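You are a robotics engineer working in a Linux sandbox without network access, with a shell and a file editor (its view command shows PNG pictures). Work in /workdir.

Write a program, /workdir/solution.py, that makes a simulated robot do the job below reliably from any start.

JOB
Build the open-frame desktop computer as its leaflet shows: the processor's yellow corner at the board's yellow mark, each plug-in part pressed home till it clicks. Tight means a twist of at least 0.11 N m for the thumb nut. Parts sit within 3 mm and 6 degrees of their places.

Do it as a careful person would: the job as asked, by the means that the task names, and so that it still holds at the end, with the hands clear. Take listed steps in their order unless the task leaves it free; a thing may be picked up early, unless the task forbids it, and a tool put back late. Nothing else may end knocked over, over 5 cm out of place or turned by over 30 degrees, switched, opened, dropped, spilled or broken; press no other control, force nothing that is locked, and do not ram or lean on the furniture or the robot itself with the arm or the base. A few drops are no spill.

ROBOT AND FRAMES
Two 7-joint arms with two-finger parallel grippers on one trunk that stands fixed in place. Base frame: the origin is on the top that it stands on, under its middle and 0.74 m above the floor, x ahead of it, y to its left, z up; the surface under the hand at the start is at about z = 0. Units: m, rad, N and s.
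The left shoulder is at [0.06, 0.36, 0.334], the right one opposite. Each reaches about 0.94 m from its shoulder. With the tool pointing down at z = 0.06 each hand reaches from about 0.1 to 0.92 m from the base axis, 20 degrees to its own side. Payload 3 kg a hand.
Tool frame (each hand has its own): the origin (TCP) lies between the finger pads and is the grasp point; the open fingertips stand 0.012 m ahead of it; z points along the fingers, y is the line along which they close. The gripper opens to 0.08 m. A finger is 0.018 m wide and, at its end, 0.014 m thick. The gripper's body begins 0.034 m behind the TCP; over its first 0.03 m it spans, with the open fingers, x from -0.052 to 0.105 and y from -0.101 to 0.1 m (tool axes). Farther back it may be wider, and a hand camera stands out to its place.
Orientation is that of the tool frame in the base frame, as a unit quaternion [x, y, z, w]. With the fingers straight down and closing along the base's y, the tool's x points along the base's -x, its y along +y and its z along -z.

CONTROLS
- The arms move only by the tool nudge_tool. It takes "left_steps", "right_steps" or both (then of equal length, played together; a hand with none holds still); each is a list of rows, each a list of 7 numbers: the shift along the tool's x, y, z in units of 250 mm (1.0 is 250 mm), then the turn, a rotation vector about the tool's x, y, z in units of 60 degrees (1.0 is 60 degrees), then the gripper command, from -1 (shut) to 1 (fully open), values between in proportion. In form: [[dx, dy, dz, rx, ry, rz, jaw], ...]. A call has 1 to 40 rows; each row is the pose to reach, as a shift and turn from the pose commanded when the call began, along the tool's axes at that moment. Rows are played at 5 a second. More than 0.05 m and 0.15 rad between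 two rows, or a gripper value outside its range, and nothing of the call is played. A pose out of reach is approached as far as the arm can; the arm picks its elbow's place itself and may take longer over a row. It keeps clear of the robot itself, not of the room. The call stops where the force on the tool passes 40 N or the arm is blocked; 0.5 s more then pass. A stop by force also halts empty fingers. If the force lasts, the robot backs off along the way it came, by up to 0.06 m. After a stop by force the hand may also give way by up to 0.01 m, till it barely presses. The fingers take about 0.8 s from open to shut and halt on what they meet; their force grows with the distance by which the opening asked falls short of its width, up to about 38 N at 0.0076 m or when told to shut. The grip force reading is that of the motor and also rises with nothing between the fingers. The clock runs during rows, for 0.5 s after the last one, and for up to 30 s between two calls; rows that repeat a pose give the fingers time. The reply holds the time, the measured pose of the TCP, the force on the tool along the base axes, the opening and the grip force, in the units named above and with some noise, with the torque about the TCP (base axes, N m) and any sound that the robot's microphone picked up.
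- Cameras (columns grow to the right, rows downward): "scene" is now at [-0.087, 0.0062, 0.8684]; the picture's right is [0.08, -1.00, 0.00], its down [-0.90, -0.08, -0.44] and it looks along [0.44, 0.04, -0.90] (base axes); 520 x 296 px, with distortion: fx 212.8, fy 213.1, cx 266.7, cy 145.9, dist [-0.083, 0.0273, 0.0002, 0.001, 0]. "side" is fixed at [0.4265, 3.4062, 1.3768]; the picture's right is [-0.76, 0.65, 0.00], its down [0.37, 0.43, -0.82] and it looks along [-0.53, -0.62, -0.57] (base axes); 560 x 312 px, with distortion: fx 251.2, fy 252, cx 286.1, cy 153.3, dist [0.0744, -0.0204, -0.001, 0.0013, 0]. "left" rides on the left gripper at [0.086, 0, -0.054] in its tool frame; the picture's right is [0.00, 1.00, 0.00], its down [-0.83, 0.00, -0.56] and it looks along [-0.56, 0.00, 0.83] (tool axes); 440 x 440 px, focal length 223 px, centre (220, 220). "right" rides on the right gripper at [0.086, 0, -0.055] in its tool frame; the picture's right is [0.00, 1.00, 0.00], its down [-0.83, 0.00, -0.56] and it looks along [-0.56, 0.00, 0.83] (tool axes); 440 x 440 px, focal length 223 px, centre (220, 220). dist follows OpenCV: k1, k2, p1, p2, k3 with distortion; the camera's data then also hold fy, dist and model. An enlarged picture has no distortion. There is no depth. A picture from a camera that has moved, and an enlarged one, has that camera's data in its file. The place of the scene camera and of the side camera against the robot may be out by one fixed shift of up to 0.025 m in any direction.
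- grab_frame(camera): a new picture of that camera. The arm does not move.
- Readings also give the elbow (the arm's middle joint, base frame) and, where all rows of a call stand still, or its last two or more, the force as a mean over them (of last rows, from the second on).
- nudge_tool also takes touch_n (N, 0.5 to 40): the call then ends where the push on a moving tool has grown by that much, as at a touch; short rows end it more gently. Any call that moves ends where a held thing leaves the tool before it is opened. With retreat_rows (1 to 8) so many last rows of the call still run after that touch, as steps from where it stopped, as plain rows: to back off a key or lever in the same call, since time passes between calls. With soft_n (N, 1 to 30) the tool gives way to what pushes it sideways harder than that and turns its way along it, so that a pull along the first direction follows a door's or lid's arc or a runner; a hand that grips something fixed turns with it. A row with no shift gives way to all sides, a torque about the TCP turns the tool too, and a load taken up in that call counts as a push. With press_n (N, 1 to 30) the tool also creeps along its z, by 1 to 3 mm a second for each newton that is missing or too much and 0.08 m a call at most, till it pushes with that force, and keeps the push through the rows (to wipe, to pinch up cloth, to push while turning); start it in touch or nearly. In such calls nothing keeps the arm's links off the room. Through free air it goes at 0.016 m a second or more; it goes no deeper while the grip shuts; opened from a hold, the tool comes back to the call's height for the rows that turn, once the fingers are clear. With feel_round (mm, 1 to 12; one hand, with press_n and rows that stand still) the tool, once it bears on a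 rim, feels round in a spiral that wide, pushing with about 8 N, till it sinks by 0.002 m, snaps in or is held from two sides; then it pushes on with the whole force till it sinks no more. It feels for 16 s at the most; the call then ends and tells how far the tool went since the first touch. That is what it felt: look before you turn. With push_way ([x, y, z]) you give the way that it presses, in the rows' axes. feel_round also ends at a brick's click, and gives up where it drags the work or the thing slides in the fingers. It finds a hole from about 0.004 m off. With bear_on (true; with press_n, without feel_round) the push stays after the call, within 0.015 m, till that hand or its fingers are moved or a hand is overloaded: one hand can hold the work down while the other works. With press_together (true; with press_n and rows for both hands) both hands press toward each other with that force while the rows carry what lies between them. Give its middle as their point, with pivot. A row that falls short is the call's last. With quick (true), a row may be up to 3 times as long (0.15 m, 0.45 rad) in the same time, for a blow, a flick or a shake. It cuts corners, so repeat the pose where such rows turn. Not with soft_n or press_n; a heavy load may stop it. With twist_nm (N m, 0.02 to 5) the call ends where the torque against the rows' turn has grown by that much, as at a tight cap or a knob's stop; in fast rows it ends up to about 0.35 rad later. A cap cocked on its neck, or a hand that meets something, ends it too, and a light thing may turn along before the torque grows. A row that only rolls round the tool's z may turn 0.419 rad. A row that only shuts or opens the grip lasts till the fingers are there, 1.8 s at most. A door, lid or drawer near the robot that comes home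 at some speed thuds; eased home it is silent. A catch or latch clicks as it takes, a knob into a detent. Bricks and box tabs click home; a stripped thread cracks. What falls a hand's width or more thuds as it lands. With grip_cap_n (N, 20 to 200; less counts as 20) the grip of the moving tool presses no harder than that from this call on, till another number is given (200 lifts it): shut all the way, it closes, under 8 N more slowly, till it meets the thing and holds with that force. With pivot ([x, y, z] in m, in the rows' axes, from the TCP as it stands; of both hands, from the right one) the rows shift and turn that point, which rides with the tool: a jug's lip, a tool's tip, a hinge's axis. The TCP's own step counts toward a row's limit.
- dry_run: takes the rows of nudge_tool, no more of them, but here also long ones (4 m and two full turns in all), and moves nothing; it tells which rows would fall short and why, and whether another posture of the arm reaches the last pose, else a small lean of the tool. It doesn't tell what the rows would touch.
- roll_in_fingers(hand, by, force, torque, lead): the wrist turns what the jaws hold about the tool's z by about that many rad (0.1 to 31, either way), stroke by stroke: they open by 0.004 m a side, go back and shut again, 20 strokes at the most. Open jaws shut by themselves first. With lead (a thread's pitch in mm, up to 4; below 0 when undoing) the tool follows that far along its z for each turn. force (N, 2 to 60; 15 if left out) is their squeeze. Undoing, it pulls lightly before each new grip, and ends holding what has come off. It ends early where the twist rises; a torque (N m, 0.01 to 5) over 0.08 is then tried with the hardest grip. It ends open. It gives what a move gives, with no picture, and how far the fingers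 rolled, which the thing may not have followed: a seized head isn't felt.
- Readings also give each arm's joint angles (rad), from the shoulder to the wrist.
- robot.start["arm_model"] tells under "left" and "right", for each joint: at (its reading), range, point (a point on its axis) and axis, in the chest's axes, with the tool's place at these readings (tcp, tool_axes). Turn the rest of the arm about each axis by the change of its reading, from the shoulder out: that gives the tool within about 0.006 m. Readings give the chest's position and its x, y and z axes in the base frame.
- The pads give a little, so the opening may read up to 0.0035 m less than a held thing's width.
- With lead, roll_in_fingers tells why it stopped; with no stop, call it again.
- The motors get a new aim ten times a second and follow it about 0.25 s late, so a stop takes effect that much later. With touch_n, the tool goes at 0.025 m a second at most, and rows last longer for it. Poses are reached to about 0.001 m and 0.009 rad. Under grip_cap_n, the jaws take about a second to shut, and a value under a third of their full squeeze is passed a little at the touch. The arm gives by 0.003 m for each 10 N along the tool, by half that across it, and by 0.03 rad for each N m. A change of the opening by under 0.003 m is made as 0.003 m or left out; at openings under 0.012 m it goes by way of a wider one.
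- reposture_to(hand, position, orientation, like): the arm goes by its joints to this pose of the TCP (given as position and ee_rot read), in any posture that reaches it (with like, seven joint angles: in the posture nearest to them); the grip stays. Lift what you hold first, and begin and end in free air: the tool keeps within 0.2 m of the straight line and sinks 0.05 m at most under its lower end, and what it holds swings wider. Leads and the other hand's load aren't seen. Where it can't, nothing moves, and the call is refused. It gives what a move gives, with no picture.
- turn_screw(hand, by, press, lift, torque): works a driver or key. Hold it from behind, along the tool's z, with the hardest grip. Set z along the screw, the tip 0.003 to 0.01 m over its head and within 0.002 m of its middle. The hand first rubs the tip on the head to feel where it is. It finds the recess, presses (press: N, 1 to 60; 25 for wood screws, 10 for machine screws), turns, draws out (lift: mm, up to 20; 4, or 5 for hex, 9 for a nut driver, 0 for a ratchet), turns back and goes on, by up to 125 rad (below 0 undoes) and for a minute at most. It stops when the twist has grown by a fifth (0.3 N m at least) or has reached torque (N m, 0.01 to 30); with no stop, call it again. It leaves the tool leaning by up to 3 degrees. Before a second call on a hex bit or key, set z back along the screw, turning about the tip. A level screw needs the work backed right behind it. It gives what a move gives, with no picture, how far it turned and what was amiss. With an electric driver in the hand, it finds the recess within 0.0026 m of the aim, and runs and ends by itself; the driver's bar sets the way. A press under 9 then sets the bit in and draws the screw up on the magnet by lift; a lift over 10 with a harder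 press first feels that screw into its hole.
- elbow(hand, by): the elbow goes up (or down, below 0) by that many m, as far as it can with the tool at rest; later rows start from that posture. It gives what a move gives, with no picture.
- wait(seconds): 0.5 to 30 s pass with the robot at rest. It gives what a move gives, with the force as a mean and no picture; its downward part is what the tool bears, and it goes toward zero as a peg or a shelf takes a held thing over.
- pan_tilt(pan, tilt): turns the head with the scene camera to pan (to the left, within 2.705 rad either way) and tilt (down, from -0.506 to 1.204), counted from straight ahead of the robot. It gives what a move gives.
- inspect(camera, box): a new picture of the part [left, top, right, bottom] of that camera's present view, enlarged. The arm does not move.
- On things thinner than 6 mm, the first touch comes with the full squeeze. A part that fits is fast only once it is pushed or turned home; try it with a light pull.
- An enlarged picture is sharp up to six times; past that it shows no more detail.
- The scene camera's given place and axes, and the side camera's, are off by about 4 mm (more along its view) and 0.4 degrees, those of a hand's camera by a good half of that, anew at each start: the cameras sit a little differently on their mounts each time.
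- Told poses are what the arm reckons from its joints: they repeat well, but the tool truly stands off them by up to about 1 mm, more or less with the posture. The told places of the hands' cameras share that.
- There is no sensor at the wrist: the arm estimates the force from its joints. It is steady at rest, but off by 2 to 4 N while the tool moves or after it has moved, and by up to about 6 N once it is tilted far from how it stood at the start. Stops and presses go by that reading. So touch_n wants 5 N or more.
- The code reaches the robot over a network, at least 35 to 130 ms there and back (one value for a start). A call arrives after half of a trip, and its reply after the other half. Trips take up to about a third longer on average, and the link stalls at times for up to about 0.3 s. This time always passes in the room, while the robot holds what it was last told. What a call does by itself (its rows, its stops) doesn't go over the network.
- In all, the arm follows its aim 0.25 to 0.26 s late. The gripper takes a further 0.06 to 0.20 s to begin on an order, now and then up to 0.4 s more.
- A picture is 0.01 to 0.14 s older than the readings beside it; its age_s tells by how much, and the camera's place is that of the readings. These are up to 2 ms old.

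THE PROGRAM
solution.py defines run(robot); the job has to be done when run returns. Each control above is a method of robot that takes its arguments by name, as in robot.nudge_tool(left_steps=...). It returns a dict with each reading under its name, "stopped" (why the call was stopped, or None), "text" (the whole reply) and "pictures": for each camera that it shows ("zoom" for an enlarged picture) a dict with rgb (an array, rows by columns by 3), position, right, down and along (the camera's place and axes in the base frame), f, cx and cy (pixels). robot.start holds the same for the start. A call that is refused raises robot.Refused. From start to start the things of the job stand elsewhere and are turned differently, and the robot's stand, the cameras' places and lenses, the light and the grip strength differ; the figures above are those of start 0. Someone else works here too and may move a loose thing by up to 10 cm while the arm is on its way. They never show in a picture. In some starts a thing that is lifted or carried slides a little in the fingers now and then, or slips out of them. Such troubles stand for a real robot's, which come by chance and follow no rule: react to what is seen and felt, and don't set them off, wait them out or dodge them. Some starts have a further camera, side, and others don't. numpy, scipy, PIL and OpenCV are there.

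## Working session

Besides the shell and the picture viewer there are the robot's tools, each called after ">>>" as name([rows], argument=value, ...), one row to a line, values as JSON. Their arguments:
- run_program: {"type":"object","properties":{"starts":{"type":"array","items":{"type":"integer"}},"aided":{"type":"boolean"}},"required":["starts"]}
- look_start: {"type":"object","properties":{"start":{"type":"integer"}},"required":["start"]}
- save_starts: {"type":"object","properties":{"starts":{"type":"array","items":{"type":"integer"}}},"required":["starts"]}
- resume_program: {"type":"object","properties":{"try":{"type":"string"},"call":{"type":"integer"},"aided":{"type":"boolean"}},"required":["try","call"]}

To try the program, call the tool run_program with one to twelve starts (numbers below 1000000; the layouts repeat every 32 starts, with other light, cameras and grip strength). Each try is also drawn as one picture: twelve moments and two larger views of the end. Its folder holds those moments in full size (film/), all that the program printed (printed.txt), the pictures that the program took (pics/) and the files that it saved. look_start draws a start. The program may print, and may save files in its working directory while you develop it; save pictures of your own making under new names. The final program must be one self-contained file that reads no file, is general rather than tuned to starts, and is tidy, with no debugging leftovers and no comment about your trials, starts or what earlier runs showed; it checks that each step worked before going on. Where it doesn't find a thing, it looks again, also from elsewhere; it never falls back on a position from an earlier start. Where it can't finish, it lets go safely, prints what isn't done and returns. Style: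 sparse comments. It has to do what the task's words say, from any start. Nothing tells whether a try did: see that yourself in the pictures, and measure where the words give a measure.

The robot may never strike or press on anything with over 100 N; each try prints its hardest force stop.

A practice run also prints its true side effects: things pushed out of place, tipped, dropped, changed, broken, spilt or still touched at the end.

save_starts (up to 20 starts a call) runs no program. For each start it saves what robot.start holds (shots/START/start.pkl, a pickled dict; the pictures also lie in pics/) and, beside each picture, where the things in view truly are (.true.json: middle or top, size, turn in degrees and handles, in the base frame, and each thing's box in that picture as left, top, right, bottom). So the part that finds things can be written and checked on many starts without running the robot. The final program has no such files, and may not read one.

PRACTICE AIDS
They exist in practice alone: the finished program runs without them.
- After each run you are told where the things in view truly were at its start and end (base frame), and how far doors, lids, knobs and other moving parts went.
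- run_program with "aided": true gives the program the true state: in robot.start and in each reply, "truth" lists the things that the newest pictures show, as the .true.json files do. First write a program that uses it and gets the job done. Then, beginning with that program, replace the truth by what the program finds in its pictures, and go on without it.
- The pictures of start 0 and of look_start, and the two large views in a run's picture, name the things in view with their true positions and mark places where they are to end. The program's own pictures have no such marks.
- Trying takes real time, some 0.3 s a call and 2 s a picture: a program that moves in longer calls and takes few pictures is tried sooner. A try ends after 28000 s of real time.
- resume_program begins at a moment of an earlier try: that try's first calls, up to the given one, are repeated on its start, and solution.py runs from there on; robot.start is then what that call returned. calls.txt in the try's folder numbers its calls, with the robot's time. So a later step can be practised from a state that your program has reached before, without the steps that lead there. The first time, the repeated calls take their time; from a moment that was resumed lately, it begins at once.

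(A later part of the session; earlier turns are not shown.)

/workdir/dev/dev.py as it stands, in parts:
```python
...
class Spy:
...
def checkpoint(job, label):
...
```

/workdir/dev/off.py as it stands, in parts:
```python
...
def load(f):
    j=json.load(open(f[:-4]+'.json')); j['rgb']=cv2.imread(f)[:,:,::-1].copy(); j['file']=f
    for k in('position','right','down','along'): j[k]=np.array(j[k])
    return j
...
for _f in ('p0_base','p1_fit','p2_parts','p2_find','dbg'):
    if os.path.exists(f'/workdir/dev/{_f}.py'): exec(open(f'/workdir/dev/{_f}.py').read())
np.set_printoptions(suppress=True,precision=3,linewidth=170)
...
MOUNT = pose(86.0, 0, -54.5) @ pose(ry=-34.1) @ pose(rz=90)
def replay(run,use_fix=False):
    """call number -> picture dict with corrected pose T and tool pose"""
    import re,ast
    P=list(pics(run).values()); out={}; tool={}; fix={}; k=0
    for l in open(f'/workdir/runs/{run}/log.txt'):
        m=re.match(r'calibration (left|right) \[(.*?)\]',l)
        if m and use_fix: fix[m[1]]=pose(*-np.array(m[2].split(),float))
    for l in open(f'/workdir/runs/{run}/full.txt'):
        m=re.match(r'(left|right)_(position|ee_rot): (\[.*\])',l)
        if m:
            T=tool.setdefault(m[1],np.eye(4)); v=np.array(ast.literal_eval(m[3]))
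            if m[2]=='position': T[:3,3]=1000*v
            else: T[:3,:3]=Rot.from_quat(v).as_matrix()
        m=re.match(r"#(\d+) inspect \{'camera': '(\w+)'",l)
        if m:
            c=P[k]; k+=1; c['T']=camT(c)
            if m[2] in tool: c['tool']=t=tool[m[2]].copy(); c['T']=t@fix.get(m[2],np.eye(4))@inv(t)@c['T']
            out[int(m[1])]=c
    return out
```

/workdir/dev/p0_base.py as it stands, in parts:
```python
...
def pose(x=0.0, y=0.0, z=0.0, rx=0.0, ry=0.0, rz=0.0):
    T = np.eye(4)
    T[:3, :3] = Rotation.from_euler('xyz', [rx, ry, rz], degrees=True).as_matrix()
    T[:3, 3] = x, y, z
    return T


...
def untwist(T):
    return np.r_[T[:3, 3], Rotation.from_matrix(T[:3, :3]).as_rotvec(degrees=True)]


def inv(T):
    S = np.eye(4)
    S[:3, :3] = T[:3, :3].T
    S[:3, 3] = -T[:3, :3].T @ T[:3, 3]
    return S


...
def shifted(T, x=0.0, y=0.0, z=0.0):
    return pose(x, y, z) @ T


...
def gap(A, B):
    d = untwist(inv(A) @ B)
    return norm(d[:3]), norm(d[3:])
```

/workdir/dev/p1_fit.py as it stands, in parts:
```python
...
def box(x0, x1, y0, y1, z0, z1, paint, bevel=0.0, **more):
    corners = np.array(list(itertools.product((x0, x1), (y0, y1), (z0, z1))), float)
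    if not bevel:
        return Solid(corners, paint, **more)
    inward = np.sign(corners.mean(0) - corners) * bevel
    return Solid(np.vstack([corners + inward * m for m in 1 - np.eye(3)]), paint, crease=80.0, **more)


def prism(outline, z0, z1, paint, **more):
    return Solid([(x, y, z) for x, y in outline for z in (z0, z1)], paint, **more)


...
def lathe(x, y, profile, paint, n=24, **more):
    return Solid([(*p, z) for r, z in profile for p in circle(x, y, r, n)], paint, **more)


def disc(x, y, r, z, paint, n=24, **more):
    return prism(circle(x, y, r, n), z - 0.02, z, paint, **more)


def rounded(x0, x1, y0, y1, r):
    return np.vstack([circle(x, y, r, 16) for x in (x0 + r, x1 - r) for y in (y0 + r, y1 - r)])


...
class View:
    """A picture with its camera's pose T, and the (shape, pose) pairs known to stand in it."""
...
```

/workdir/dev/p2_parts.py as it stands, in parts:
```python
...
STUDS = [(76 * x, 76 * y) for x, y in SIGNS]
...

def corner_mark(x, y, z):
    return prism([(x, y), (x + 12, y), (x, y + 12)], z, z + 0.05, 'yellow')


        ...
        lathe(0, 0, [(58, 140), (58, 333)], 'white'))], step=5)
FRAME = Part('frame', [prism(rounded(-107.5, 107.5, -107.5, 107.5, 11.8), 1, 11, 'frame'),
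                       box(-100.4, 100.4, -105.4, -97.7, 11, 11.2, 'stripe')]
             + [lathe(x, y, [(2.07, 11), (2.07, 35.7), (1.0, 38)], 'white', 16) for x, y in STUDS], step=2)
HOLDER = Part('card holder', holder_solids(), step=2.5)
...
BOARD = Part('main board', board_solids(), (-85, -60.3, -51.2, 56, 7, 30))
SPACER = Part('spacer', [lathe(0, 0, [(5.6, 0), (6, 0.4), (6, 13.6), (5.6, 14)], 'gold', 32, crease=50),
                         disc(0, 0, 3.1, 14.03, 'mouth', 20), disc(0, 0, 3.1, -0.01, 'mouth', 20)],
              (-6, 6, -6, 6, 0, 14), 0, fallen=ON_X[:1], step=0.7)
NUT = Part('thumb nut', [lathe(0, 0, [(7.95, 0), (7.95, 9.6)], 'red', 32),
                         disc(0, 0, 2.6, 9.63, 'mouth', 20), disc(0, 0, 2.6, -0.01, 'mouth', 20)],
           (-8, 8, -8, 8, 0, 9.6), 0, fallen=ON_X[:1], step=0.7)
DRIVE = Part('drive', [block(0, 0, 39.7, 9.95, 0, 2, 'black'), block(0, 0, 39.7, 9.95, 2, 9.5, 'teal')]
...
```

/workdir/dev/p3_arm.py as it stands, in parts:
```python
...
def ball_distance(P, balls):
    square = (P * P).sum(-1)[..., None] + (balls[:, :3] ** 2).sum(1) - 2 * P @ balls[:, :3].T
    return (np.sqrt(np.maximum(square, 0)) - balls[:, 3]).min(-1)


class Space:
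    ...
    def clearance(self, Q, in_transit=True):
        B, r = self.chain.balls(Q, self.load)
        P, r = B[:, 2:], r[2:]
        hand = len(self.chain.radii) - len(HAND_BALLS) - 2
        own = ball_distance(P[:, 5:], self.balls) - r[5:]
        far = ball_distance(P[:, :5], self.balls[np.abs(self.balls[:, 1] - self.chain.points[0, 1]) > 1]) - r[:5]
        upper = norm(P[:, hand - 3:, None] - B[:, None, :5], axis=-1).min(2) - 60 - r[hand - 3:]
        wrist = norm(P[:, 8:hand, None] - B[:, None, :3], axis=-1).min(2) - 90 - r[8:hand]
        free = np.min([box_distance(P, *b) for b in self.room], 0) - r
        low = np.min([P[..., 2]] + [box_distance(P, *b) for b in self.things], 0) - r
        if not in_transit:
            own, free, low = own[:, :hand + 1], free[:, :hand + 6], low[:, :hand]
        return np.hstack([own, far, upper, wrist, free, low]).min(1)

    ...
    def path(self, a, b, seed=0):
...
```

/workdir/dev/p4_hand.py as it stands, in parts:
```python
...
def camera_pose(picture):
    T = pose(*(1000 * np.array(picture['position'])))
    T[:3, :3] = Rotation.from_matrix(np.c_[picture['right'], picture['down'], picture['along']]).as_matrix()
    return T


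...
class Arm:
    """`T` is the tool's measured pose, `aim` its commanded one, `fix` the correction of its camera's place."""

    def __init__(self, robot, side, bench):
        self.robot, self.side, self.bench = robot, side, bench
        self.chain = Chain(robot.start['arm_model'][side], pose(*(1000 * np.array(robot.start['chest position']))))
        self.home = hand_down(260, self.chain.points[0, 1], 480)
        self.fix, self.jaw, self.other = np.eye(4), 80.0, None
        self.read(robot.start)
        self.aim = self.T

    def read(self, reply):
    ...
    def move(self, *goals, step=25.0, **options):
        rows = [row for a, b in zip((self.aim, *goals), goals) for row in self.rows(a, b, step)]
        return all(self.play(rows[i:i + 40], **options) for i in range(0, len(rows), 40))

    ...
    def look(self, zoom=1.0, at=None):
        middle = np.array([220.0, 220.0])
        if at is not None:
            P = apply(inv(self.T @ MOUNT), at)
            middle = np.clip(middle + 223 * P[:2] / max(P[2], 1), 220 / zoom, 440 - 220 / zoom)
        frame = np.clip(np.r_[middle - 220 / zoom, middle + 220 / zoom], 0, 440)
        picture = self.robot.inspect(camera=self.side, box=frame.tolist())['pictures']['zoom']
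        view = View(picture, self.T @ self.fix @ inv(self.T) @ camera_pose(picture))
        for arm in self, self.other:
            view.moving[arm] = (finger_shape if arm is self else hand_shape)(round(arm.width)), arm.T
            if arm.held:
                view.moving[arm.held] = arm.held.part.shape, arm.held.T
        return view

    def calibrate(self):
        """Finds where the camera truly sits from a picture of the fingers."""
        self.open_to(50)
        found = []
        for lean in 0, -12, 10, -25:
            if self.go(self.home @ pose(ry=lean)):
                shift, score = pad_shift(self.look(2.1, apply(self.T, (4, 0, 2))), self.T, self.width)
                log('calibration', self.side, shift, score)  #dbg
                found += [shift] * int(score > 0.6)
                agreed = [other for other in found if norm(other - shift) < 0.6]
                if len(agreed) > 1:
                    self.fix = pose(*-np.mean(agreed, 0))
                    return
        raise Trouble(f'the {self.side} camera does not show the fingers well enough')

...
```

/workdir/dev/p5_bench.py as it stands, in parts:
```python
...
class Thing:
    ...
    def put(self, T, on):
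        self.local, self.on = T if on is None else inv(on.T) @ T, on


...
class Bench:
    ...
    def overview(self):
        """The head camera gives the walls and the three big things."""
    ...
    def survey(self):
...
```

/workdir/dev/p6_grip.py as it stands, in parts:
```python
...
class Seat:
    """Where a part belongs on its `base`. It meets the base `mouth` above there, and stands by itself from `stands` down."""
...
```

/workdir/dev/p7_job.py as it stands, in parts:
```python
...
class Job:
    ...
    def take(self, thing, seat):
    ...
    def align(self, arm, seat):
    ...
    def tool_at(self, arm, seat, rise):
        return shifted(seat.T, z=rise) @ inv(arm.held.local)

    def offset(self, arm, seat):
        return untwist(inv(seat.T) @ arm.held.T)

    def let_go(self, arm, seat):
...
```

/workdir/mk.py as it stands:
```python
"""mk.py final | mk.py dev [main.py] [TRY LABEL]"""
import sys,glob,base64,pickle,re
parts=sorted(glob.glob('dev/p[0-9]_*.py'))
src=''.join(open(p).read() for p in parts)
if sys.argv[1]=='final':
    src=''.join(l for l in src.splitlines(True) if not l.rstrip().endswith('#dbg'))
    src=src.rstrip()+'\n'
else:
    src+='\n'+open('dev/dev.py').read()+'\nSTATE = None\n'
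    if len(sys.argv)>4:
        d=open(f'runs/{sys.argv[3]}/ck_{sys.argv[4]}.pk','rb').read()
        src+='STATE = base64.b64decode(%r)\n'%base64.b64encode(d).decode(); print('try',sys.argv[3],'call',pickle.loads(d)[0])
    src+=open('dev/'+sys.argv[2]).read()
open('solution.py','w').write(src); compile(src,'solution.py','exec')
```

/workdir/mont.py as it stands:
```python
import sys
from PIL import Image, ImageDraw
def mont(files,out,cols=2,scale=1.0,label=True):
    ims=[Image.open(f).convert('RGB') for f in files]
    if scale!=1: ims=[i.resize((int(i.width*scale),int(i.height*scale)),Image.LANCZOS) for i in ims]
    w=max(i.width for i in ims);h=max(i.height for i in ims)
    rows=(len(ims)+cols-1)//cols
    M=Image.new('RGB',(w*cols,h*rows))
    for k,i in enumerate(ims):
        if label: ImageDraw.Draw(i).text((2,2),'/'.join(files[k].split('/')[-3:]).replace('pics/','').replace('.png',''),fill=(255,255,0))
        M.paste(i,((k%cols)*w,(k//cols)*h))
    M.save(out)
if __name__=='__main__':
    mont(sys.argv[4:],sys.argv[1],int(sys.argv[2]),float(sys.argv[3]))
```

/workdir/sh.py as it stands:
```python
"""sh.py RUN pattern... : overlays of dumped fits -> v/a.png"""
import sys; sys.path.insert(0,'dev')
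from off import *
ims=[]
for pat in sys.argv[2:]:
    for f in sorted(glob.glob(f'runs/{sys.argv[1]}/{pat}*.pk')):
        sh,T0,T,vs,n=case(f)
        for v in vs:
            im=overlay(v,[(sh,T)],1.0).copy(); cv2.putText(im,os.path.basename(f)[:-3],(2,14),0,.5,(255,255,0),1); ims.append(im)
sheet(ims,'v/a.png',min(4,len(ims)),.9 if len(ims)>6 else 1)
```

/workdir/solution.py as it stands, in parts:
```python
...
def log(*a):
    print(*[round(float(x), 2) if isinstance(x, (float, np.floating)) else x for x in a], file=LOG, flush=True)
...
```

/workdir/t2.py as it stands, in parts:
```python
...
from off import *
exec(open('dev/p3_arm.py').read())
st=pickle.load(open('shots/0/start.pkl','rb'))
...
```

```bash
cd /workdir && python3 - <<'E'
import json
d=json.load(open('shots/0/pics/000_scene.true.json'))
for t in (d if isinstance(d,list) else d.get('things',d)): print(t)
E
sed -n 1,60p runs/016_start0/full.txt | cut -c1-200
```

```text
{'name': 'open computer frame', 'centre': [0.363, 0.08, 0.019], 'size': [0.215, 0.215, 0.038], 'yaw': -91.0, 'tilt': 0, 'foot_top_z': [0.0, 0.038], 'box': [234, 119, 286, 164]}
{'name': 'main board', 'centre': [0.346, 0.33, 0.036], 'size': [0.17, 0.17, 0.033], 'yaw': -92.0, 'tilt': 0, 'foot_top_z': [0.02, 0.053], 'box': [183, 120, 228, 156]}
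{'name': 'brass spacer', 'centre': [0.515, 0.217, 0.007], 'size': [0.012, 0.012, 0.014], 'yaw': 65.0, 'tilt': 0, 'foot_top_z': [0.0, 0.014]}
{'name': 'brass spacer', 'centre': [0.544, 0.466, 0.007], 'size': [0.012, 0.012, 0.014], 'yaw': 140.0, 'tilt': 0, 'foot_top_z': [0.0, 0.014]}
{'name': 'processor', 'centre': [0.53, 0.299, 0.002], 'size': [0.04, 0.04, 0.005], 'yaw': 92.0, 'tilt': 0, 'foot_top_z': [0.0, 0.005], 'box': [217, 105, 226, 112]}
{'name': 'thumb nut', 'centre': [0.395, 0.43, 0.005], 'size': [0.016, 0.016, 0.01], 'yaw': 117.0, 'tilt': 0, 'foot_top_z': [0.0, 0.01]}
{'name': 'thumb nut', 'centre': [0.587, 0.47, 0.005], 'size': [0.016, 0.016, 0.01], 'yaw': 130.0, 'tilt': 0, 'foot_top_z': [0.0, 0.01]}
{'name': 'memory module', 'centre': [0.396, -0.092, 0.026], 'size': [0.006, 0.133, 0.034], 'yaw': -90.0, 'tilt': 0, 'foot_top_z': [0.009, 0.043], 'box': [297, 120, 300, 149]}
{'name': 'memory module', 'centre': [0.396, -0.13, 0.026], 'size': [0.006, 0.133, 0.034], 'yaw': -90.0, 'tilt': 0, 'foot_top_z': [0.009, 0.043], 'box': [306, 121, 309, 149]}
{'name': 'graphics card', 'centre': [0.158, -0.147, 0.01], 'size': [0.152, 0.019, 0.07], 'yaw': 89.0, 'tilt': 90, 'foot_top_z': [0.0, 0.019], 'box': [292, 177, 329, 197]}
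{'name': 'power module', 'centre': [0.421, -0.175, 0.029], 'size': [0.009, 0.05, 0.04], 'yaw': -90.0, 'tilt': 0, 'foot_top_z': [0.009, 0.049], 'box': [316, 124, 319, 137]}
{'name': 'power button module', 'centre': [0.282, -0.291, 0.016], 'size': [0.016, 0.016, 0.026], 'yaw': -79.0, 'tilt': 90, 'foot_top_z': [0.008, 0.024], 'box': [341, 159, 346, 165]}
{'name': 'drive module', 'centre': [0.516, -0.189, 0.007], 'size': [0.08, 0.02, 0.013], 'yaw': -74.0, 'tilt': 0, 'foot_top_z': [0.0, 0.013], 'box': [310, 113, 327, 121]}
{'name': 'heat sink', 'centre': [0.541, 0.085, 0.02], 'size': [0.056, 0.085, 0.04], 'yaw': -90.0, 'tilt': 0, 'foot_top_z': [0.0, 0.04], 'box': [257, 100, 269, 116]}
{'name': 'cooling fan', 'centre': [0.534, -0.063, 0.007], 'size': [0.056, 0.056, 0.014], 'yaw': -91.0, 'tilt': 0, 'foot_top_z': [0.0, 0.014], 'box': [287, 106, 299, 118]}
{'name': 'computer leaflet', 'centre': [0.683, 0.09, 0.133], 'size': [0.42, 0.193, 0.265], 'yaw': -90.0, 'tilt': 0, 'foot_top_z': [0.0, 0.265], 'box': [218, 35, 314, 105]}
#1 nudge_tool {'left_steps': ([0.0, 0.0, 0.0, 0.0, 0.0, 0.0, 0.25], 1)} 
t: 1.0
left_position: [0.5071, 0.4404, 0.255]
left_ee_rot: [0.0, 1.0, -0.001, 0.001]
left_contact_force: [0.0, 0.0, -0.2]
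left_mean force: [0.01, -0.01, 0.02]
left_moment: [-0.01, -0.01, 0.0]
left_grip_width: 0.05
left_finger_force: 0.2
left_joint angles: [-0.182, -0.175, 0.003, 2.484, 0.003, 0.831, -0.18]
left_elbow: [0.0861, 0.3649, 0.6602]
right_position: [0.5986, -0.1309, 0.3235]
right_ee_rot: [0.001, 1.0, 0.0, -0.001]
right_contact_force: [0.2, 0.1, 0.0]
right_mean force: [0.01, 0.0, -0.01]
right_moment: [-0.01, 0.01, 0.0]
right_grip_width: 0.0799
right_finger_force: 0.0
right_joint angles: [0.325, 0.12, 0.08, 1.939, -0.01, 1.084, 0.41]
right_elbow: [0.1712, -0.316, 0.638]
left joints allow a turn about the tool's z of: [3.491, -2.269]
chest position: [0.0, 0.0, 0.3341]
chest axes: [[1.0, 0.0, 0.0], [0.0, 1.0, 0.0], [0.0, 0.0, 1.0]]
head pan, tilt: [0.084, 1.117]
#2 reposture_to {'hand': 'left', 'position': [0.26, 0.36, 0.48], 'like': [9.130700658057036e-05, -1.1400408734013672, -0.00014955543265016317, 2.541817383642514, -0.00021254048377095049, 1.73975412581
t: 3.3
left_position: [0.2594, 0.3601, 0.4797]
left_ee_rot: [0.001, 1.0, -0.002, 0.002]
left_contact_force: [0.8, -0.9, -0.1]
left_moment: [0.06, -0.02, 0.09]
left_grip_width: 0.05
left_finger_force: 0.1
left_joint angles: [-0.002, -1.145, -0.002, 2.545, 0.002, 1.738, -0.005]
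left_elbow: [-0.1939, 0.3599, 0.5401]
right_position: [0.5985, -0.1308, 0.3235]
right_ee_rot: [0.001, 1.0, 0.0, -0.001]
right_contact_force: [0.0, 0.2, 0.1]
right_moment: [-0.03, -0.01, 0.02]
right_grip_width: 0.0799
right_finger_force: 0.1
right_joint angles: [0.325, 0.12, 0.08, 1.939, -0.01, 1.084, 0.41]
right_elbow: [0.1712, -0.316, 0.638]
chest position: [0.0, 0.0, 0.3341]
chest axes: [[1.0, 0.0001, 0.0], [-0.0001, 1.0, 0.0], [0.0, 0.0, 1.0]]
head pan, tilt: [0.084, 1.117]
#3 inspect {'camera': 'left', 'box': [115.23809523809524, 202.3266172199066, 324.76190476190476, 411.8504267437161]} 
2.10 times; it has an f, cx and cy of its own
#4 reposture_to {'hand': 'left', 'position': [0.26, 0.36, 0.48], 'like': [8.377645227309938e-05, -1.3090692759128035, -0.00014277747780827755, 2.6479460044099348, -0.00021025697675470734, 1.5932143974
t: 4.7
left_position: [0.2597, 0.3605, 0.4804]
left_ee_rot: [0.001, 0.995, 0.0, 0.104]
left_contact_force: [1.4, -1.0, 0.0]
left_moment: [0.1, 0.09, -0.01]
left_grip_width: 0.05
left_finger_force: 0.1
left_joint angles: [-0.002, -1.307, 0.0, 2.646, 0.0, 1.595, -0.003]
left_elbow: [-0.224, 0.3591, 0.4959]
right_position: [0.5986, -0.131, 0.3235]
right_ee_rot: [0.001, 1.0, 0.0, -0.001]
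right_contact_force: [0.0, 0.0, -0.1]
```

```bash
cd /workdir && python3 mont.py v/a.png 3 0.8 runs/002_start0/pics/00[1-9]_zoom.png; python3 -c "
import cv2;print(cv2.imread('v/a.png').shape)"
```

```text
(708, 1248, 3)
```

View /workdir/v/a.png

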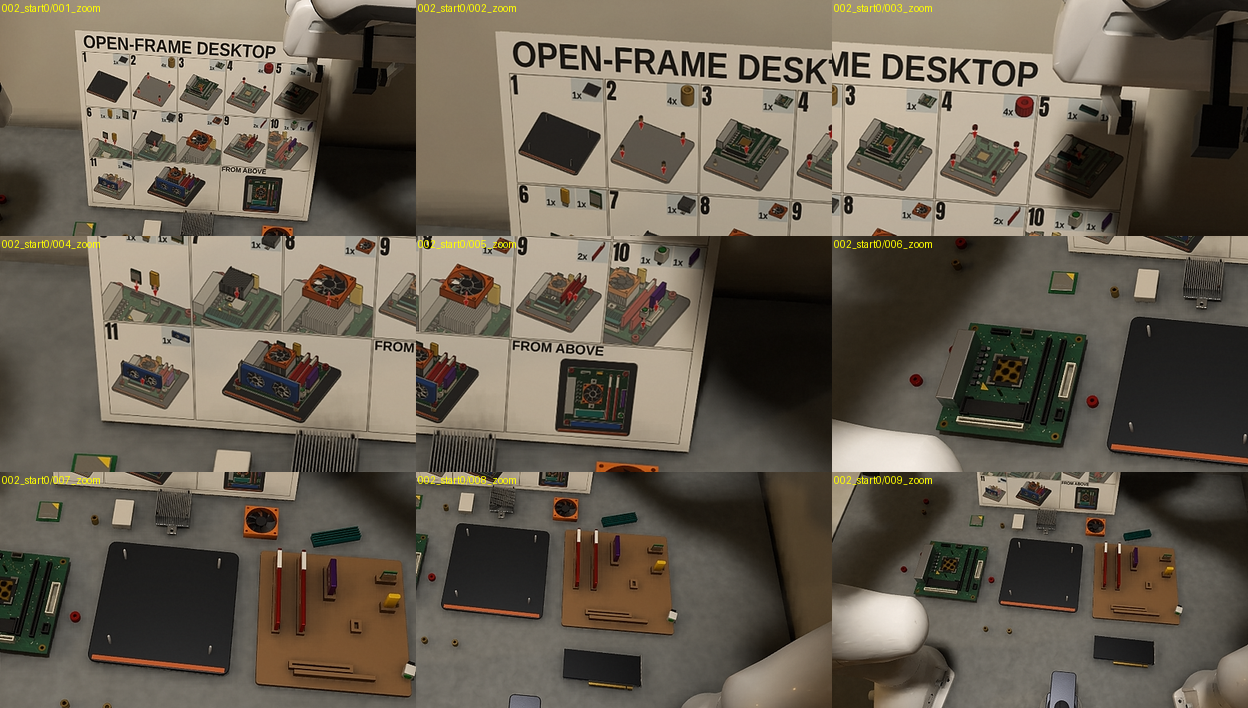

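```bash
cd /workdir && python3 - <<'E'
import re
def sub(f,a,b,c=1):
    s=open(f).read(); assert a in s,(f,a); open(f,'w').write(s.replace(a,b,c))
sub('dev/p4_hand.py',"`fix` the correction of its camera's place.","`camera` the camera's pose on the tool.")
sub('dev/p4_hand.py',"self.fix, self.jaw, self.other = np.eye(4), 80.0, None\n        self.read(robot.start)\n        self.aim = self.T","self.jaw, self.other = 80.0, None\n        self.read(robot.start)\n        self.aim, self.camera = self.T, inv(self.T) @ camera_pose(robot.start['pictures'][side])")
sub('dev/p4_hand.py',"View(picture, self.T @ self.fix @ inv(self.T) @ camera_pose(picture))","View(picture, self.T @ self.camera)\n        if gap(view.T, camera_pose(picture))[1] > 0.3: log('CAMERA TURN', gap(view.T, camera_pose(picture)))  #dbg")
sub('dev/p4_hand.py',"self.fix = pose(*-np.mean(agreed, 0))","self.camera = shifted(self.camera, *-np.mean(agreed, 0))")
sub('dev/p2_parts.py',"""[prism(rounded(-107.5, 107.5, -107.5, 107.5, 11.8), 1, 11, 'frame'),
                       box(-100.4, 100.4, -105.4, -97.7, 11, 11.2, 'stripe')]
             + [lathe(x, y, [(2.07, 11), (2.07, 35.7), (1.0, 38)], 'white', 16)""","""[prism(rounded(-107.1, 107.1, -107.1, 107.1, 11.6), 1.6, 11.9, 'frame'),
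                       box(-100.4, 100.4, -105.3, -97.4, 12, 12.2, 'stripe')]
             + [lathe(x, y, [(2.1, 12), (2.1, 36.7), (1.05, 38.2)], 'white', 16)""")
sub('dev/p2_parts.py',"""[lathe(0, 0, [(5.6, 0), (6, 0.4), (6, 13.6), (5.6, 14)], 'gold', 32, crease=50),
                         disc(0, 0, 3.1, 14.03, 'mouth', 20), disc(0, 0, 3.1, -0.01, 'mouth', 20)]""","ring(6, 14, 'gold')")
sub('dev/p2_parts.py',"""[lathe(0, 0, [(7.95, 0), (7.95, 9.6)], 'red', 32),
                         disc(0, 0, 2.6, 9.63, 'mouth', 20), disc(0, 0, 2.6, -0.01, 'mouth', 20)],
           (-8, 8, -8, 8, 0, 9.6)""","ring(7.95, 10, 'red'), (-8, 8, -8, 8, 0, 10)")
sub('dev/p2_parts.py',"def corner_mark","""def ring(r, height, paint):
    return [lathe(0, 0, [(r - 0.5, 0), (r, 0.5), (r, height - 0.5), (r - 0.5, height)], paint, 32, crease=50),
            disc(0, 0, 2.8, height + 0.03, 'mouth', 20, weight=0.4), disc(0, 0, 2.8, -0.01, 'mouth', 20, weight=0.4)]


def corner_mark""")
E
python3 - <<'E'
import sys; sys.path.insert(0,'/workdir/dev')
from off import *
import pickle
st=pickle.load(open('/workdir/shots/0/start.pkl','rb'))
print(st['left_position'],st['left_ee_rot'],st['pictures']['left']['position'],st['pictures']['left']['right'])
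R=replay('016_start0')
for n,c in R.items():
    if 'tool' in c and n>50: print(n,untwist(inv(MOUNT)@inv(c['tool'])@c['T']))
E
grep -n "would meet" -B3 runs/016_start0/full.txt | cut -c1-330 | head -20
```

```text
[0.5072, 0.4404, 0.2551] [0.0, 1.0, -0.001, 0.001] [0.421 0.441 0.31 ] [-0.002  1.    -0.004]
56 [ 0.149  0.186  0.135  0.046  0.051 -0.081]
59 [ 0.207  0.135  0.315 -0.026 -0.015 -0.12 ]
64 [ 0.156  0.408  0.259  0.023 -0.034 -0.154]
67 [ 0.065 -0.047  0.769 -0.011 -0.154 -0.06 ]
70 [ 0.464  0.551  0.243  0.004 -0.073 -0.147]
71 [ 0.365  0.61   0.162 -0.002 -0.063 -0.147]
82 [-0.339 -0.335 -0.106 -0.132 -0.076 -0.131]
85 [-0.042 -0.165 -0.233 -0.164 -0.117 -0.025]
91 [-0.283  0.238 -0.394 -0.067 -0.184 -0.07 ]
93 [ 0.195 -0.108 -0.073 -0.094 -0.061 -0.135]
96 [ 0.094  0.038 -0.137 -0.12  -0.137 -0.032]
97 [ 0.162 -0.065 -0.206 -0.113 -0.143 -0.015]
107 [ 0.252  0.731  0.202  0.067  0.005 -0.068]
110 [ 0.182  0.276  0.306 -0.028  0.038 -0.08 ]
115 [-0.008  0.329  0.585 -0.026 -0.045 -0.136]
118 [ 0.14   0.362  0.649 -0.046 -0.055  0.035]
121 [ 0.338  0.527  0.397 -0.072 -0.061  0.043]
122 [ 0.338  0.527  0.397 -0.066 -0.063  0.038]
133 [ 0.073 -0.239 -0.557 -0.    -0.068 -0.089]
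136 [ 0.153  0.382 -0.191 -0.006 -0.131 -0.053]
141 [ 0.081  0.021 -0.194 -0.027 -0.061 -0.146]
143 [ 0.025  0.109 -0.305 -0.024  0.031 -0.087]
146 [ 0.198 -0.252 -0.301 -0.029 -0.097 -0.085]
147 [ 0.198 -0.252 -0.301 -0.042 -0.1   -0.073]
155 [-0.192 -0.041 -0.236 -0.008  0.008 -0.092]
158 [-0.099 -0.186 -0.227 -0.098 -0.043 -0.129]
164 [-0.129  0.163 -0.015 -0.012 -0.04  -0.148]
168 [-0.188  0.047 -0.745 -0.12  -0.015 -0.121]
171 [ 0.221  0.014 -0.169 -0.113 -0.004 -0.078]
172 [ 0.221  0.014 -0.169 -0.103  0.002 -0.085]
180 [-0.1    0.239 -0.389 -0.04  -0.064 -0.038]
183 [ 0.037 -0.095 -0.252 -0.081 -0.057 -0.154]
188 [ 0.237 -0.095 -0.252 -0.081 -0.028 -0.129]
191 [-0.231 -0.337 -0.177 -0.167 -0.04  -0.117]
194 [-0.378 -0.147  0.12  -0.147 -0.03  -0.128]
195 [-0.45  -0.205  0.082 -0.143 -0.034 -0.126]
877-right_finger_force: 0.1
878-right_joint angles: [1.323, 0.497, 0.024, 2.086, -0.024, 0.555, 1.103]
879-right_elbow: [0.1129, -0.143, 0.5718]
880:right hand out of reach, approached as far as the arm can: row 3 (row 3: the arm would meet the robot's body; short by 0.004 m and 0.0 rad)
--
928-right_finger_force: 0.1
929-right_joint angles: [1.323, 0.506, 0.024, 2.082, -0.024, 0.548, 1.101]
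930-right_elbow: [0.1131, -0.1411, 0.57]
931:right hand out of reach, approached as far as the arm can: row 1 (row 1: the arm would meet the robot's body; short by 0.013 m and 0.0 rad)
```

```bash
cd /workdir && python3 - <<'E'
import sys; sys.path.insert(0,'/workdir/dev')
from off import *
import re,ast
R=replay('016_start0')
calls={};n=None
for l in open('runs/016_start0/full.txt'):
    m=re.match(r'#(\d+) (\w+) (.*)',l)
    if m: n=int(m[1]); calls[n]=dict(name=m[2],arg=m[3])
    m=re.match(r'(left|right)_(position|ee_rot): (\[.*\])',l)
    if m: calls[n][m[1],m[2]]=np.array(ast.literal_eval(m[3]))
for n in (59,85,110,136,158,183):
    side='left' if "'left'" in calls[n]['arg'] else 'right'
    t=(R[n]['T']@inv(MOUNT))[:3,3]
    aim=np.array(ast.literal_eval(calls[n-1]['arg'].strip())['position'])*1000
    print(n,side,'before',calls[n-1][side,'position']*1000-aim,'cam',t-aim,'after',calls[n+1][side,'position']*1000-aim)
# idle arm readings
P=np.array([calls[k]['right','position'] for k in range(153,197) if ('right','position') in calls[k]])*1000
print(P.std(0),np.ptp(P,axis=0))
E
```

```text
Traceback (most recent call last):
  File "<stdin>", line 14, in <module>
KeyError: 'position'
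```

```bash
cd /workdir && python3 - <<'E'
import sys; sys.path.insert(0,'/workdir/dev')
from off import *
import re,ast
R=replay('016_start0')
calls={};n=None
for l in open('runs/016_start0/full.txt'):
    m=re.match(r'#(\d+) (\w+) (.*)',l)
    if m: n=int(m[1]); calls[n]=dict(name=m[2],arg=m[3])
    m=re.match(r'(left|right)_(position|ee_rot): (\[.*\])',l)
    if m: calls[n][m[1],m[2]]=np.array(ast.literal_eval(m[3]))
for n in (59,85,110,136,158,183):
    side='left' if "'left'" in calls[n]['arg'] else 'right'
    t=(R[n]['T']@inv(MOUNT))[:3,3]
    aim=np.array(ast.literal_eval(calls[n-1]['arg'].strip()).get('position',[0,0,0]))*1000
    if not aim.any(): continue
    print(n,side,'before',calls[n-1][side,'position']*1000-aim,'cam',t-aim,'after',calls[n+1][side,'position']*1000-aim)
P=np.array([calls[k]['right','position'] for k in range(153,197) if ('right','position') in calls[k]])*1000
print(P.std(0),np.ptp(P,axis=0))
E
```

```text
85 left before [ 0.334  0.268 -0.006] cam [0.103 0.195 0.341] after [ 0.334 -0.032  0.094]
110 right before [-0.046 -0.33  -0.06 ] cam [ 0.381 -0.029 -0.118] after [-0.046 -0.33   0.14 ]
136 left before [ 0.106 -0.003 -0.073] cam [ 0.32  -0.026  0.309] after [ 0.106 -0.003 -0.073]
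158 left before [ 0.219 -0.245 -0.067] cam [ 0.029 -0.316  0.164] after [ 0.319 -0.345 -0.167]
183 left before [0.287 0.026 0.175] cam [0.147 0.08  0.453] after [0.287 0.026 0.175]
[0.067 0.119 0.039] [0.4 0.6 0.1]
```

```bash
cd /workdir && python3 - <<'E'
def sub(f,a,b,c=1):
    s=open(f).read(); assert a in s,(f,a); open(f,'w').write(s.replace(a,b,c))
sub('dev/p4_hand.py',"self.aim, self.camera = self.T, inv(self.T) @ camera_pose(robot.start['pictures'][side])","self.aim = self.T\n        self.camera = self.told = inv(self.T) @ camera_pose(robot.start['pictures'][side])")
sub('dev/p4_hand.py',"        view = View(picture, self.T @ self.camera)\n        if gap(view.T, camera_pose(picture))[1] > 0.3: log('CAMERA TURN', gap(view.T, camera_pose(picture)))  #dbg","        self.T = camera_pose(picture) @ inv(self.told)\n        view = View(picture, self.T @ self.camera)")
sub('dev/p4_hand.py',"`camera` the camera's pose on the tool.","`camera` the camera's true pose on the tool.")
sub('dev/p3_arm.py',"own = ball_distance(P[:, 5:], self.balls) - r[5:]","own = ball_distance(P[:, 5:], self.balls) - r[5:] - 20 * (np.arange(5, len(r)) < hand + 6)")
E
cat > dev/m1.py <<'E'
def simple(job,thing,seat,floor=-3):
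    arm=job.take(thing,seat); job.align(arm,seat)
    arm.move(job.tool_at(arm,seat,seat.mouth+8),job.tool_at(arm,seat,seat.mouth+2),step=8); log('offset',job.offset(arm,seat))
    arm.move(job.tool_at(arm,seat,floor),touch_n=7,step=2.5); log('offset',job.offset(arm,seat))
    return arm
def run(robot):
    robot=Spy(robot)
    try:
        job=Job(robot); b=job.bench
        b.overview(); b.survey()
        checkpoint(job,'survey')
        for (x,y),t in zip(STUDS,[t for t in b.things if t.part is SPACER]):
            s=Seat(SPACER,b.frame,pose(x,y,12),26); job.let_go(simple(job,t,s),s)
        checkpoint(job,'spacers')
        s=Seat(BOARD,b.frame,pose(0,0,29),12.2); job.let_go(simple(job,b.board,s),s)
        T=b.board.T; b.board.put(T,None); b.frame.put(b.frame.T,b.board)
        checkpoint(job,'board')
        t=[t for t in b.things if t.part is NUT][0]; s=Seat(NUT,b.board,pose(76,76,0),9.2)
        simple(job,t,s)
        checkpoint(job,'nut')
    except Exception: log(traceback.format_exc()); print('EXC')
E
python3 mk.py dev m1.py
```

```text
(no output)
```

>>> run_program(starts=[0])

```text
start 0: the program ran to its end; ended at 229 s after 185 calls; force stops 0; side effects: pc nut is still touched; picture: runs/017_start0/film.png
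truly, at the start (base frame, m): open computer frame middle [0.363, 0.08, 0.019], turned -91.0 degrees; main board middle [0.346, 0.33, 0.036], turned -92.0 degrees; brass spacer middle [0.515, 0.217, 0.007], turned 65.0 degrees; brass spacer middle [0.544, 0.466, 0.007], turned 140.0 degrees; processor middle [0.53, 0.299, 0.002], turned 92.0 degrees; thumb nut middle [0.395, 0.43, 0.005], turned 117.0 degrees; thumb nut middle [0.587, 0.47, 0.005], turned 130.0 degrees; memory module middle [0.396, -0.092, 0.026], turned -90.0 degrees; memory module middle [0.396, -0.13, 0.026], turned -90.0 degrees; graphics card middle [0.158, -0.147, 0.01], turned 89.0 degrees; power module middle [0.421, -0.175, 0.029], turned -90.0 degrees; power button module middle [0.282, -0.291, 0.016], turned -79.0 degrees; drive module middle [0.516, -0.189, 0.007], turned -74.0 degrees; heat sink middle [0.541, 0.085, 0.02], turned -90.0 degrees; cooling fan middle [0.534, -0.063, 0.007], turned -91.0 degrees; computer leaflet middle [0.683, 0.09, 0.133], turned -90.0 degrees
truly, at the end (base frame, m): open computer frame middle [0.363, 0.08, 0.019], turned -92.0 degrees; main board middle [0.363, 0.079, 0.042], turned -92.0 degrees; brass spacer middle [0.44, 0.153, 0.019], turned 79.0 degrees; brass spacer middle [0.437, 0.002, 0.019], turned 139.0 degrees; processor middle [0.53, 0.299, 0.002], turned 92.0 degrees; thumb nut middle [0.436, 0.0, 0.043], turned -55.0 degrees; thumb nut middle [0.395, 0.43, 0.005], turned 117.0 degrees; thumb nut middle [0.587, 0.47, 0.005], turned 130.0 degrees; memory module middle [0.396, -0.092, 0.026], turned -90.0 degrees; memory module middle [0.396, -0.13, 0.026], turned -90.0 degrees; graphics card middle [0.158, -0.147, 0.01], turned 89.0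 degrees; wireless card middle [0.434, -0.265, 0.025], turned -90.0 degrees; boot stick middle [0.386, -0.265, 0.03], turned -90.0 degrees; power module middle [0.421, -0.175, 0.029], turned -90.0 degrees; power button module middle [0.282, -0.291, 0.016], turned -79.0 degrees; drive module middle [0.516, -0.189, 0.007], turned -74.0 degrees
```

```bash
cd /workdir && cut -c1-200 runs/017_start0/log.txt | grep -v "^found\|^at grip" | tail -75; cat runs/017_start0/calls.txt | tail -3
```

```text
calibration left 0.4,2.2,-2.7 0.86
calibration left 0.3,2.2,-2.7 0.87
calibration right -1.5,-1.1,1.9 0.81
calibration right -1.3,-1.2,1.9 0.9
overview [('frame', np.float64(1.04), array([355.77,  70.69,  -0.01,  -0.03,  -0.01, -91.68])), ('main board', np.float64(0.54), array([349.55, 321.94,  23.  ,  -0.  ,  -0.  , -93.33])), ('card holder
survey frame 0.69 362.9,76.9,0.0,-0.0,-0.0,-91.5 362.2,77.4,-0.0,-0.0,-0.0,-91.7
survey main board 0.65 346.8,327.6,23.0,0.0,-0.0,-92.1 356.0,328.6,23.0,-0.0,-0.0,-93.3
survey card holder 0.43 361.2,-179.8,0.1,-0.0,0.0,-90.9 363.7,-180.5,-0.0,-0.0,-0.0,-90.4
== checkpoint survey call 39 t 39.0 real 32
plan spacer 2.08 right grip 0.0,0.0,15.0,180.0,0.0,180.0 depth 11 open 28.0 186.7,208.6,15.0,180.0,0.0,-90.0
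locate spacer 0.59 187.0,209.9,0.4,0.1,0.1,90.0 moved 0.3,1.4,0.3,-0.1,0.1,0.0
locate spacer 0.65 187.1,209.8,0.8,0.3,0.2,90.0 moved 0.1,-0.1,0.4,-0.0,0.1,0.0
width 11.1 for 12.0 0.0,-0.0,0.5,-0.3,-0.1,0.0
regard spacer 0.78 -0.1,-0.1,0.4,0.0,-0.9,-0.0 0.78 -0.2,-0.1,0.5,0.0,-1.1,-0.0
base 0.62 -0.7,2.2,1.4,-0.0,0.1,-0.2 rise 0.0
regard spacer 0.81 0.5,0.1,-0.4,-0.0,-0.4,0.0 0.83 0.9,0.0,-0.6,-0.3,-1.0,0.0
offset -0.1,0.2,28.0,-0.0,-0.3,0.2
offset 0.6,0.6,-0.6,0.2,0.0,0.0
plan spacer 2.2 left grip 0.0,0.0,15.0,180.0,0.0,180.0 depth 11 open 28.0 515.6,214.3,15.0,180.0,0.0,135.0
locate spacer 0.53 515.1,215.0,-0.1,-0.0,0.0,-45.0 moved -0.4,0.7,-0.1,0.0,0.0,0.0
locate spacer 0.58 515.1,215.7,0.9,-0.0,0.1,-45.0 moved 0.0,0.7,1.0,0.1,0.1,0.0
width 10.4 for 12.0 -0.3,-0.1,0.2,0.1,0.1,0.0
regard spacer 0.79 0.3,0.1,0.2,-0.0,-0.3,0.0 0.83 0.6,0.0,0.2,-0.0,-1.9,-0.0
base 0.7 0.6,0.7,-0.5,-0.1,-0.0,0.4 rise 0.0
regard spacer 0.78 0.5,-0.0,-0.3,0.0,-0.4,-0.0 0.82 0.9,-0.0,-0.4,-0.1,-1.9,-0.0
offset -0.4,-0.4,27.6,0.0,-0.3,-0.3
#87 nudge_tool {'touch_n': 7} z 27.6 F 0.0,-0.3,0.9 Mz 0.16 w 10.4 stopped in row 13 (left hand): TOUCH (on line)
offset -0.2,0.4,0.1,0.0,-0.3,-0.3
plan spacer 1.94 right grip 0.0,0.0,15.0,180.0,0.0,180.0 depth 11 open 28.0 187.3,145.1,15.0,180.0,0.0,180.0
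locate spacer 0.66 186.4,147.8,-0.5,-0.0,0.2,-0.0 moved -0.9,2.7,-0.5,-0.0,0.2,0.0
locate spacer 0.71 186.2,147.8,0.5,-0.1,0.1,-0.0 moved -0.2,0.0,1.0,-0.1,-0.1,-0.0
width 10.7 for 12.0 0.0,-0.2,0.3,-0.2,0.1,-0.0
regard spacer 0.78 0.4,-0.1,-0.3,-0.1,-0.4,-0.1 0.81 0.9,-0.1,-0.5,-0.1,-2.0,-0.1
base 0.64 -1.5,1.6,-0.8,0.1,0.0,-0.4 rise 0.0
regard spacer 0.83 0.3,-0.0,-0.1,0.1,-0.6,0.0 0.84 0.5,0.0,-0.2,0.4,-1.1,-0.0
offset 0.6,0.1,27.8,-0.1,-0.0,-0.1
#112 nudge_tool {'touch_n': 7} z 27.1 F 0.4,0.6,1.2 Mz 0.14 w 10.4 stopped in row 13 (right hand): TOUCH (on line)
offset 0.4,-0.1,0.0,-0.1,-0.0,-0.1
plan spacer 1.94 left grip 0.0,0.0,15.0,180.0,0.0,180.0 depth 11 open 28.0 546.0,463.2,15.0,180.0,0.0,180.0
locate spacer 0.69 545.2,465.0,0.2,-0.1,0.1,-0.0 moved -0.8,1.8,0.1,-0.1,0.1,0.0
locate spacer 0.54 545.0,465.7,0.8,-0.1,0.1,-0.0 moved -0.2,0.7,0.7,0.0,-0.0,-0.0
width 11.1 for 12.0 -0.4,0.2,0.3,-0.2,-0.1,-0.2
regard spacer 0.77 0.1,0.1,-0.1,0.1,-0.8,-0.0 0.78 0.3,0.0,-0.1,0.0,-1.7,-0.0
base 0.64 1.4,0.1,-0.4,-0.1,0.0,0.3 rise 0.0
regard spacer 0.81 0.2,-0.0,-0.1,0.1,-0.6,-0.0 0.82 0.4,-0.0,-0.2,0.0,-1.2,-0.0
offset -0.3,-0.2,28.1,0.1,-0.2,0.2
#137 nudge_tool {'touch_n': 7} z 27.5 F -0.1,0.0,1.5 Mz 0.08 w 11.1 stopped in row 13 (left hand): TOUCH (on line)
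offset 0.2,0.0,1.0,0.1,-0.2,0.2
== checkpoint spacers call 139 t 172.7 real 97
plan main board 1.57 left grip -72.7,2.4,20.0,180.0,0.0,-90.0 depth 22 open 40.7 351.9,400.2,43.0,-180.0,0.0,177.9
locate main board 0.63 346.6,329.4,24.0,-0.3,-0.4,-91.9 moved -0.2,1.9,1.1,-0.4,0.3,0.2
locate main board 0.56 346.5,329.6,23.7,-0.2,-0.6,-92.0 moved -0.1,0.3,-0.3,-0.2,-0.1,-0.1
width 24.8 for 24.7 -0.1,0.5,-0.3,-0.1,-0.2,-0.0
regard main board 0.58 0.6,-0.1,0.1,0.2,-0.3,-0.1 0.58 0.6,-0.1,0.1,0.2,-0.4,-0.1
base 0.92 0.4,0.4,1.6,-0.1,0.1,0.0 rise 0.0
regard main board 0.62 0.1,0.1,-0.1,-0.1,-0.2,-0.1 0.61 0.1,0.1,-0.1,-0.1,-0.2,-0.1
offset -0.6,-0.8,13.9,0.1,0.1,-0.2
#162 nudge_tool {'touch_n': 7} z 49.6 F 1.9,-0.5,-2.4 Mz 0.16 w 24.8 stopped in row 7 (left hand): TOUCH (on line)
offset -0.2,-0.2,-0.8,0.5,-0.2,-0.1
== checkpoint board call 164 t 206.3 real 118
plan thumb nut 2.43 left grip 0.0,0.0,16.0,180.0,0.0,180.0 depth 6 open 32.0 344.3,470.6,16.0,-180.0,0.0,-180.0
locate thumb nut 0.6 344.2,473.2,-1.4,-0.0,0.0,0.0 moved -0.1,2.5,-1.5,-0.0,0.0,0.0
locate thumb nut 0.57 343.8,473.6,0.4,0.0,-0.0,0.0 moved -0.4,0.4,1.8,0.0,-0.1,-0.0
width 14.1 for 16.0 0.3,-0.4,-0.2,-0.2,0.0,0.0
regard thumb nut 0.83 0.6,-0.0,-0.2,-0.1,-0.9,-0.0 0.84 0.7,-0.0,-0.2,-0.2,-1.1,-0.1
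base 0.37 -0.2,-1.8,-1.1,0.0,0.0,0.0 rise 0.0
regard thumb nut 0.82 0.1,0.0,-0.0,-0.0,-0.4,0.0 0.82 0.1,0.0,-0.0,0.0,-0.5,0.0
offset 0.0,0.2,11.1,0.1,-0.3,0.2
#185 nudge_tool {'touch_n': 7} z 54.2 F 1.0,-0.6,1.5 Mz -0.04 w 14.1 stopped in row 3 (left hand): TOUCH (on line)
offset 0.1,-0.3,8.9,-0.1,-0.0,0.2
== checkpoint nut call 185 t 229.2 real 134
183 226.8 s inspect
184 228.1 s nudge_tool
185 229.2 s nudge_tool
```

```bash
cd /workdir && ls runs/017_start0/*base* && python3 sh.py 017_start0 182_base 159_base 183_held
```

```text
runs/017_start0/058_base.pk
runs/017_start0/084_base.pk
runs/017_start0/109_base.pk
runs/017_start0/134_base.pk
runs/017_start0/159_base.pk
runs/017_start0/182_base.pk
```

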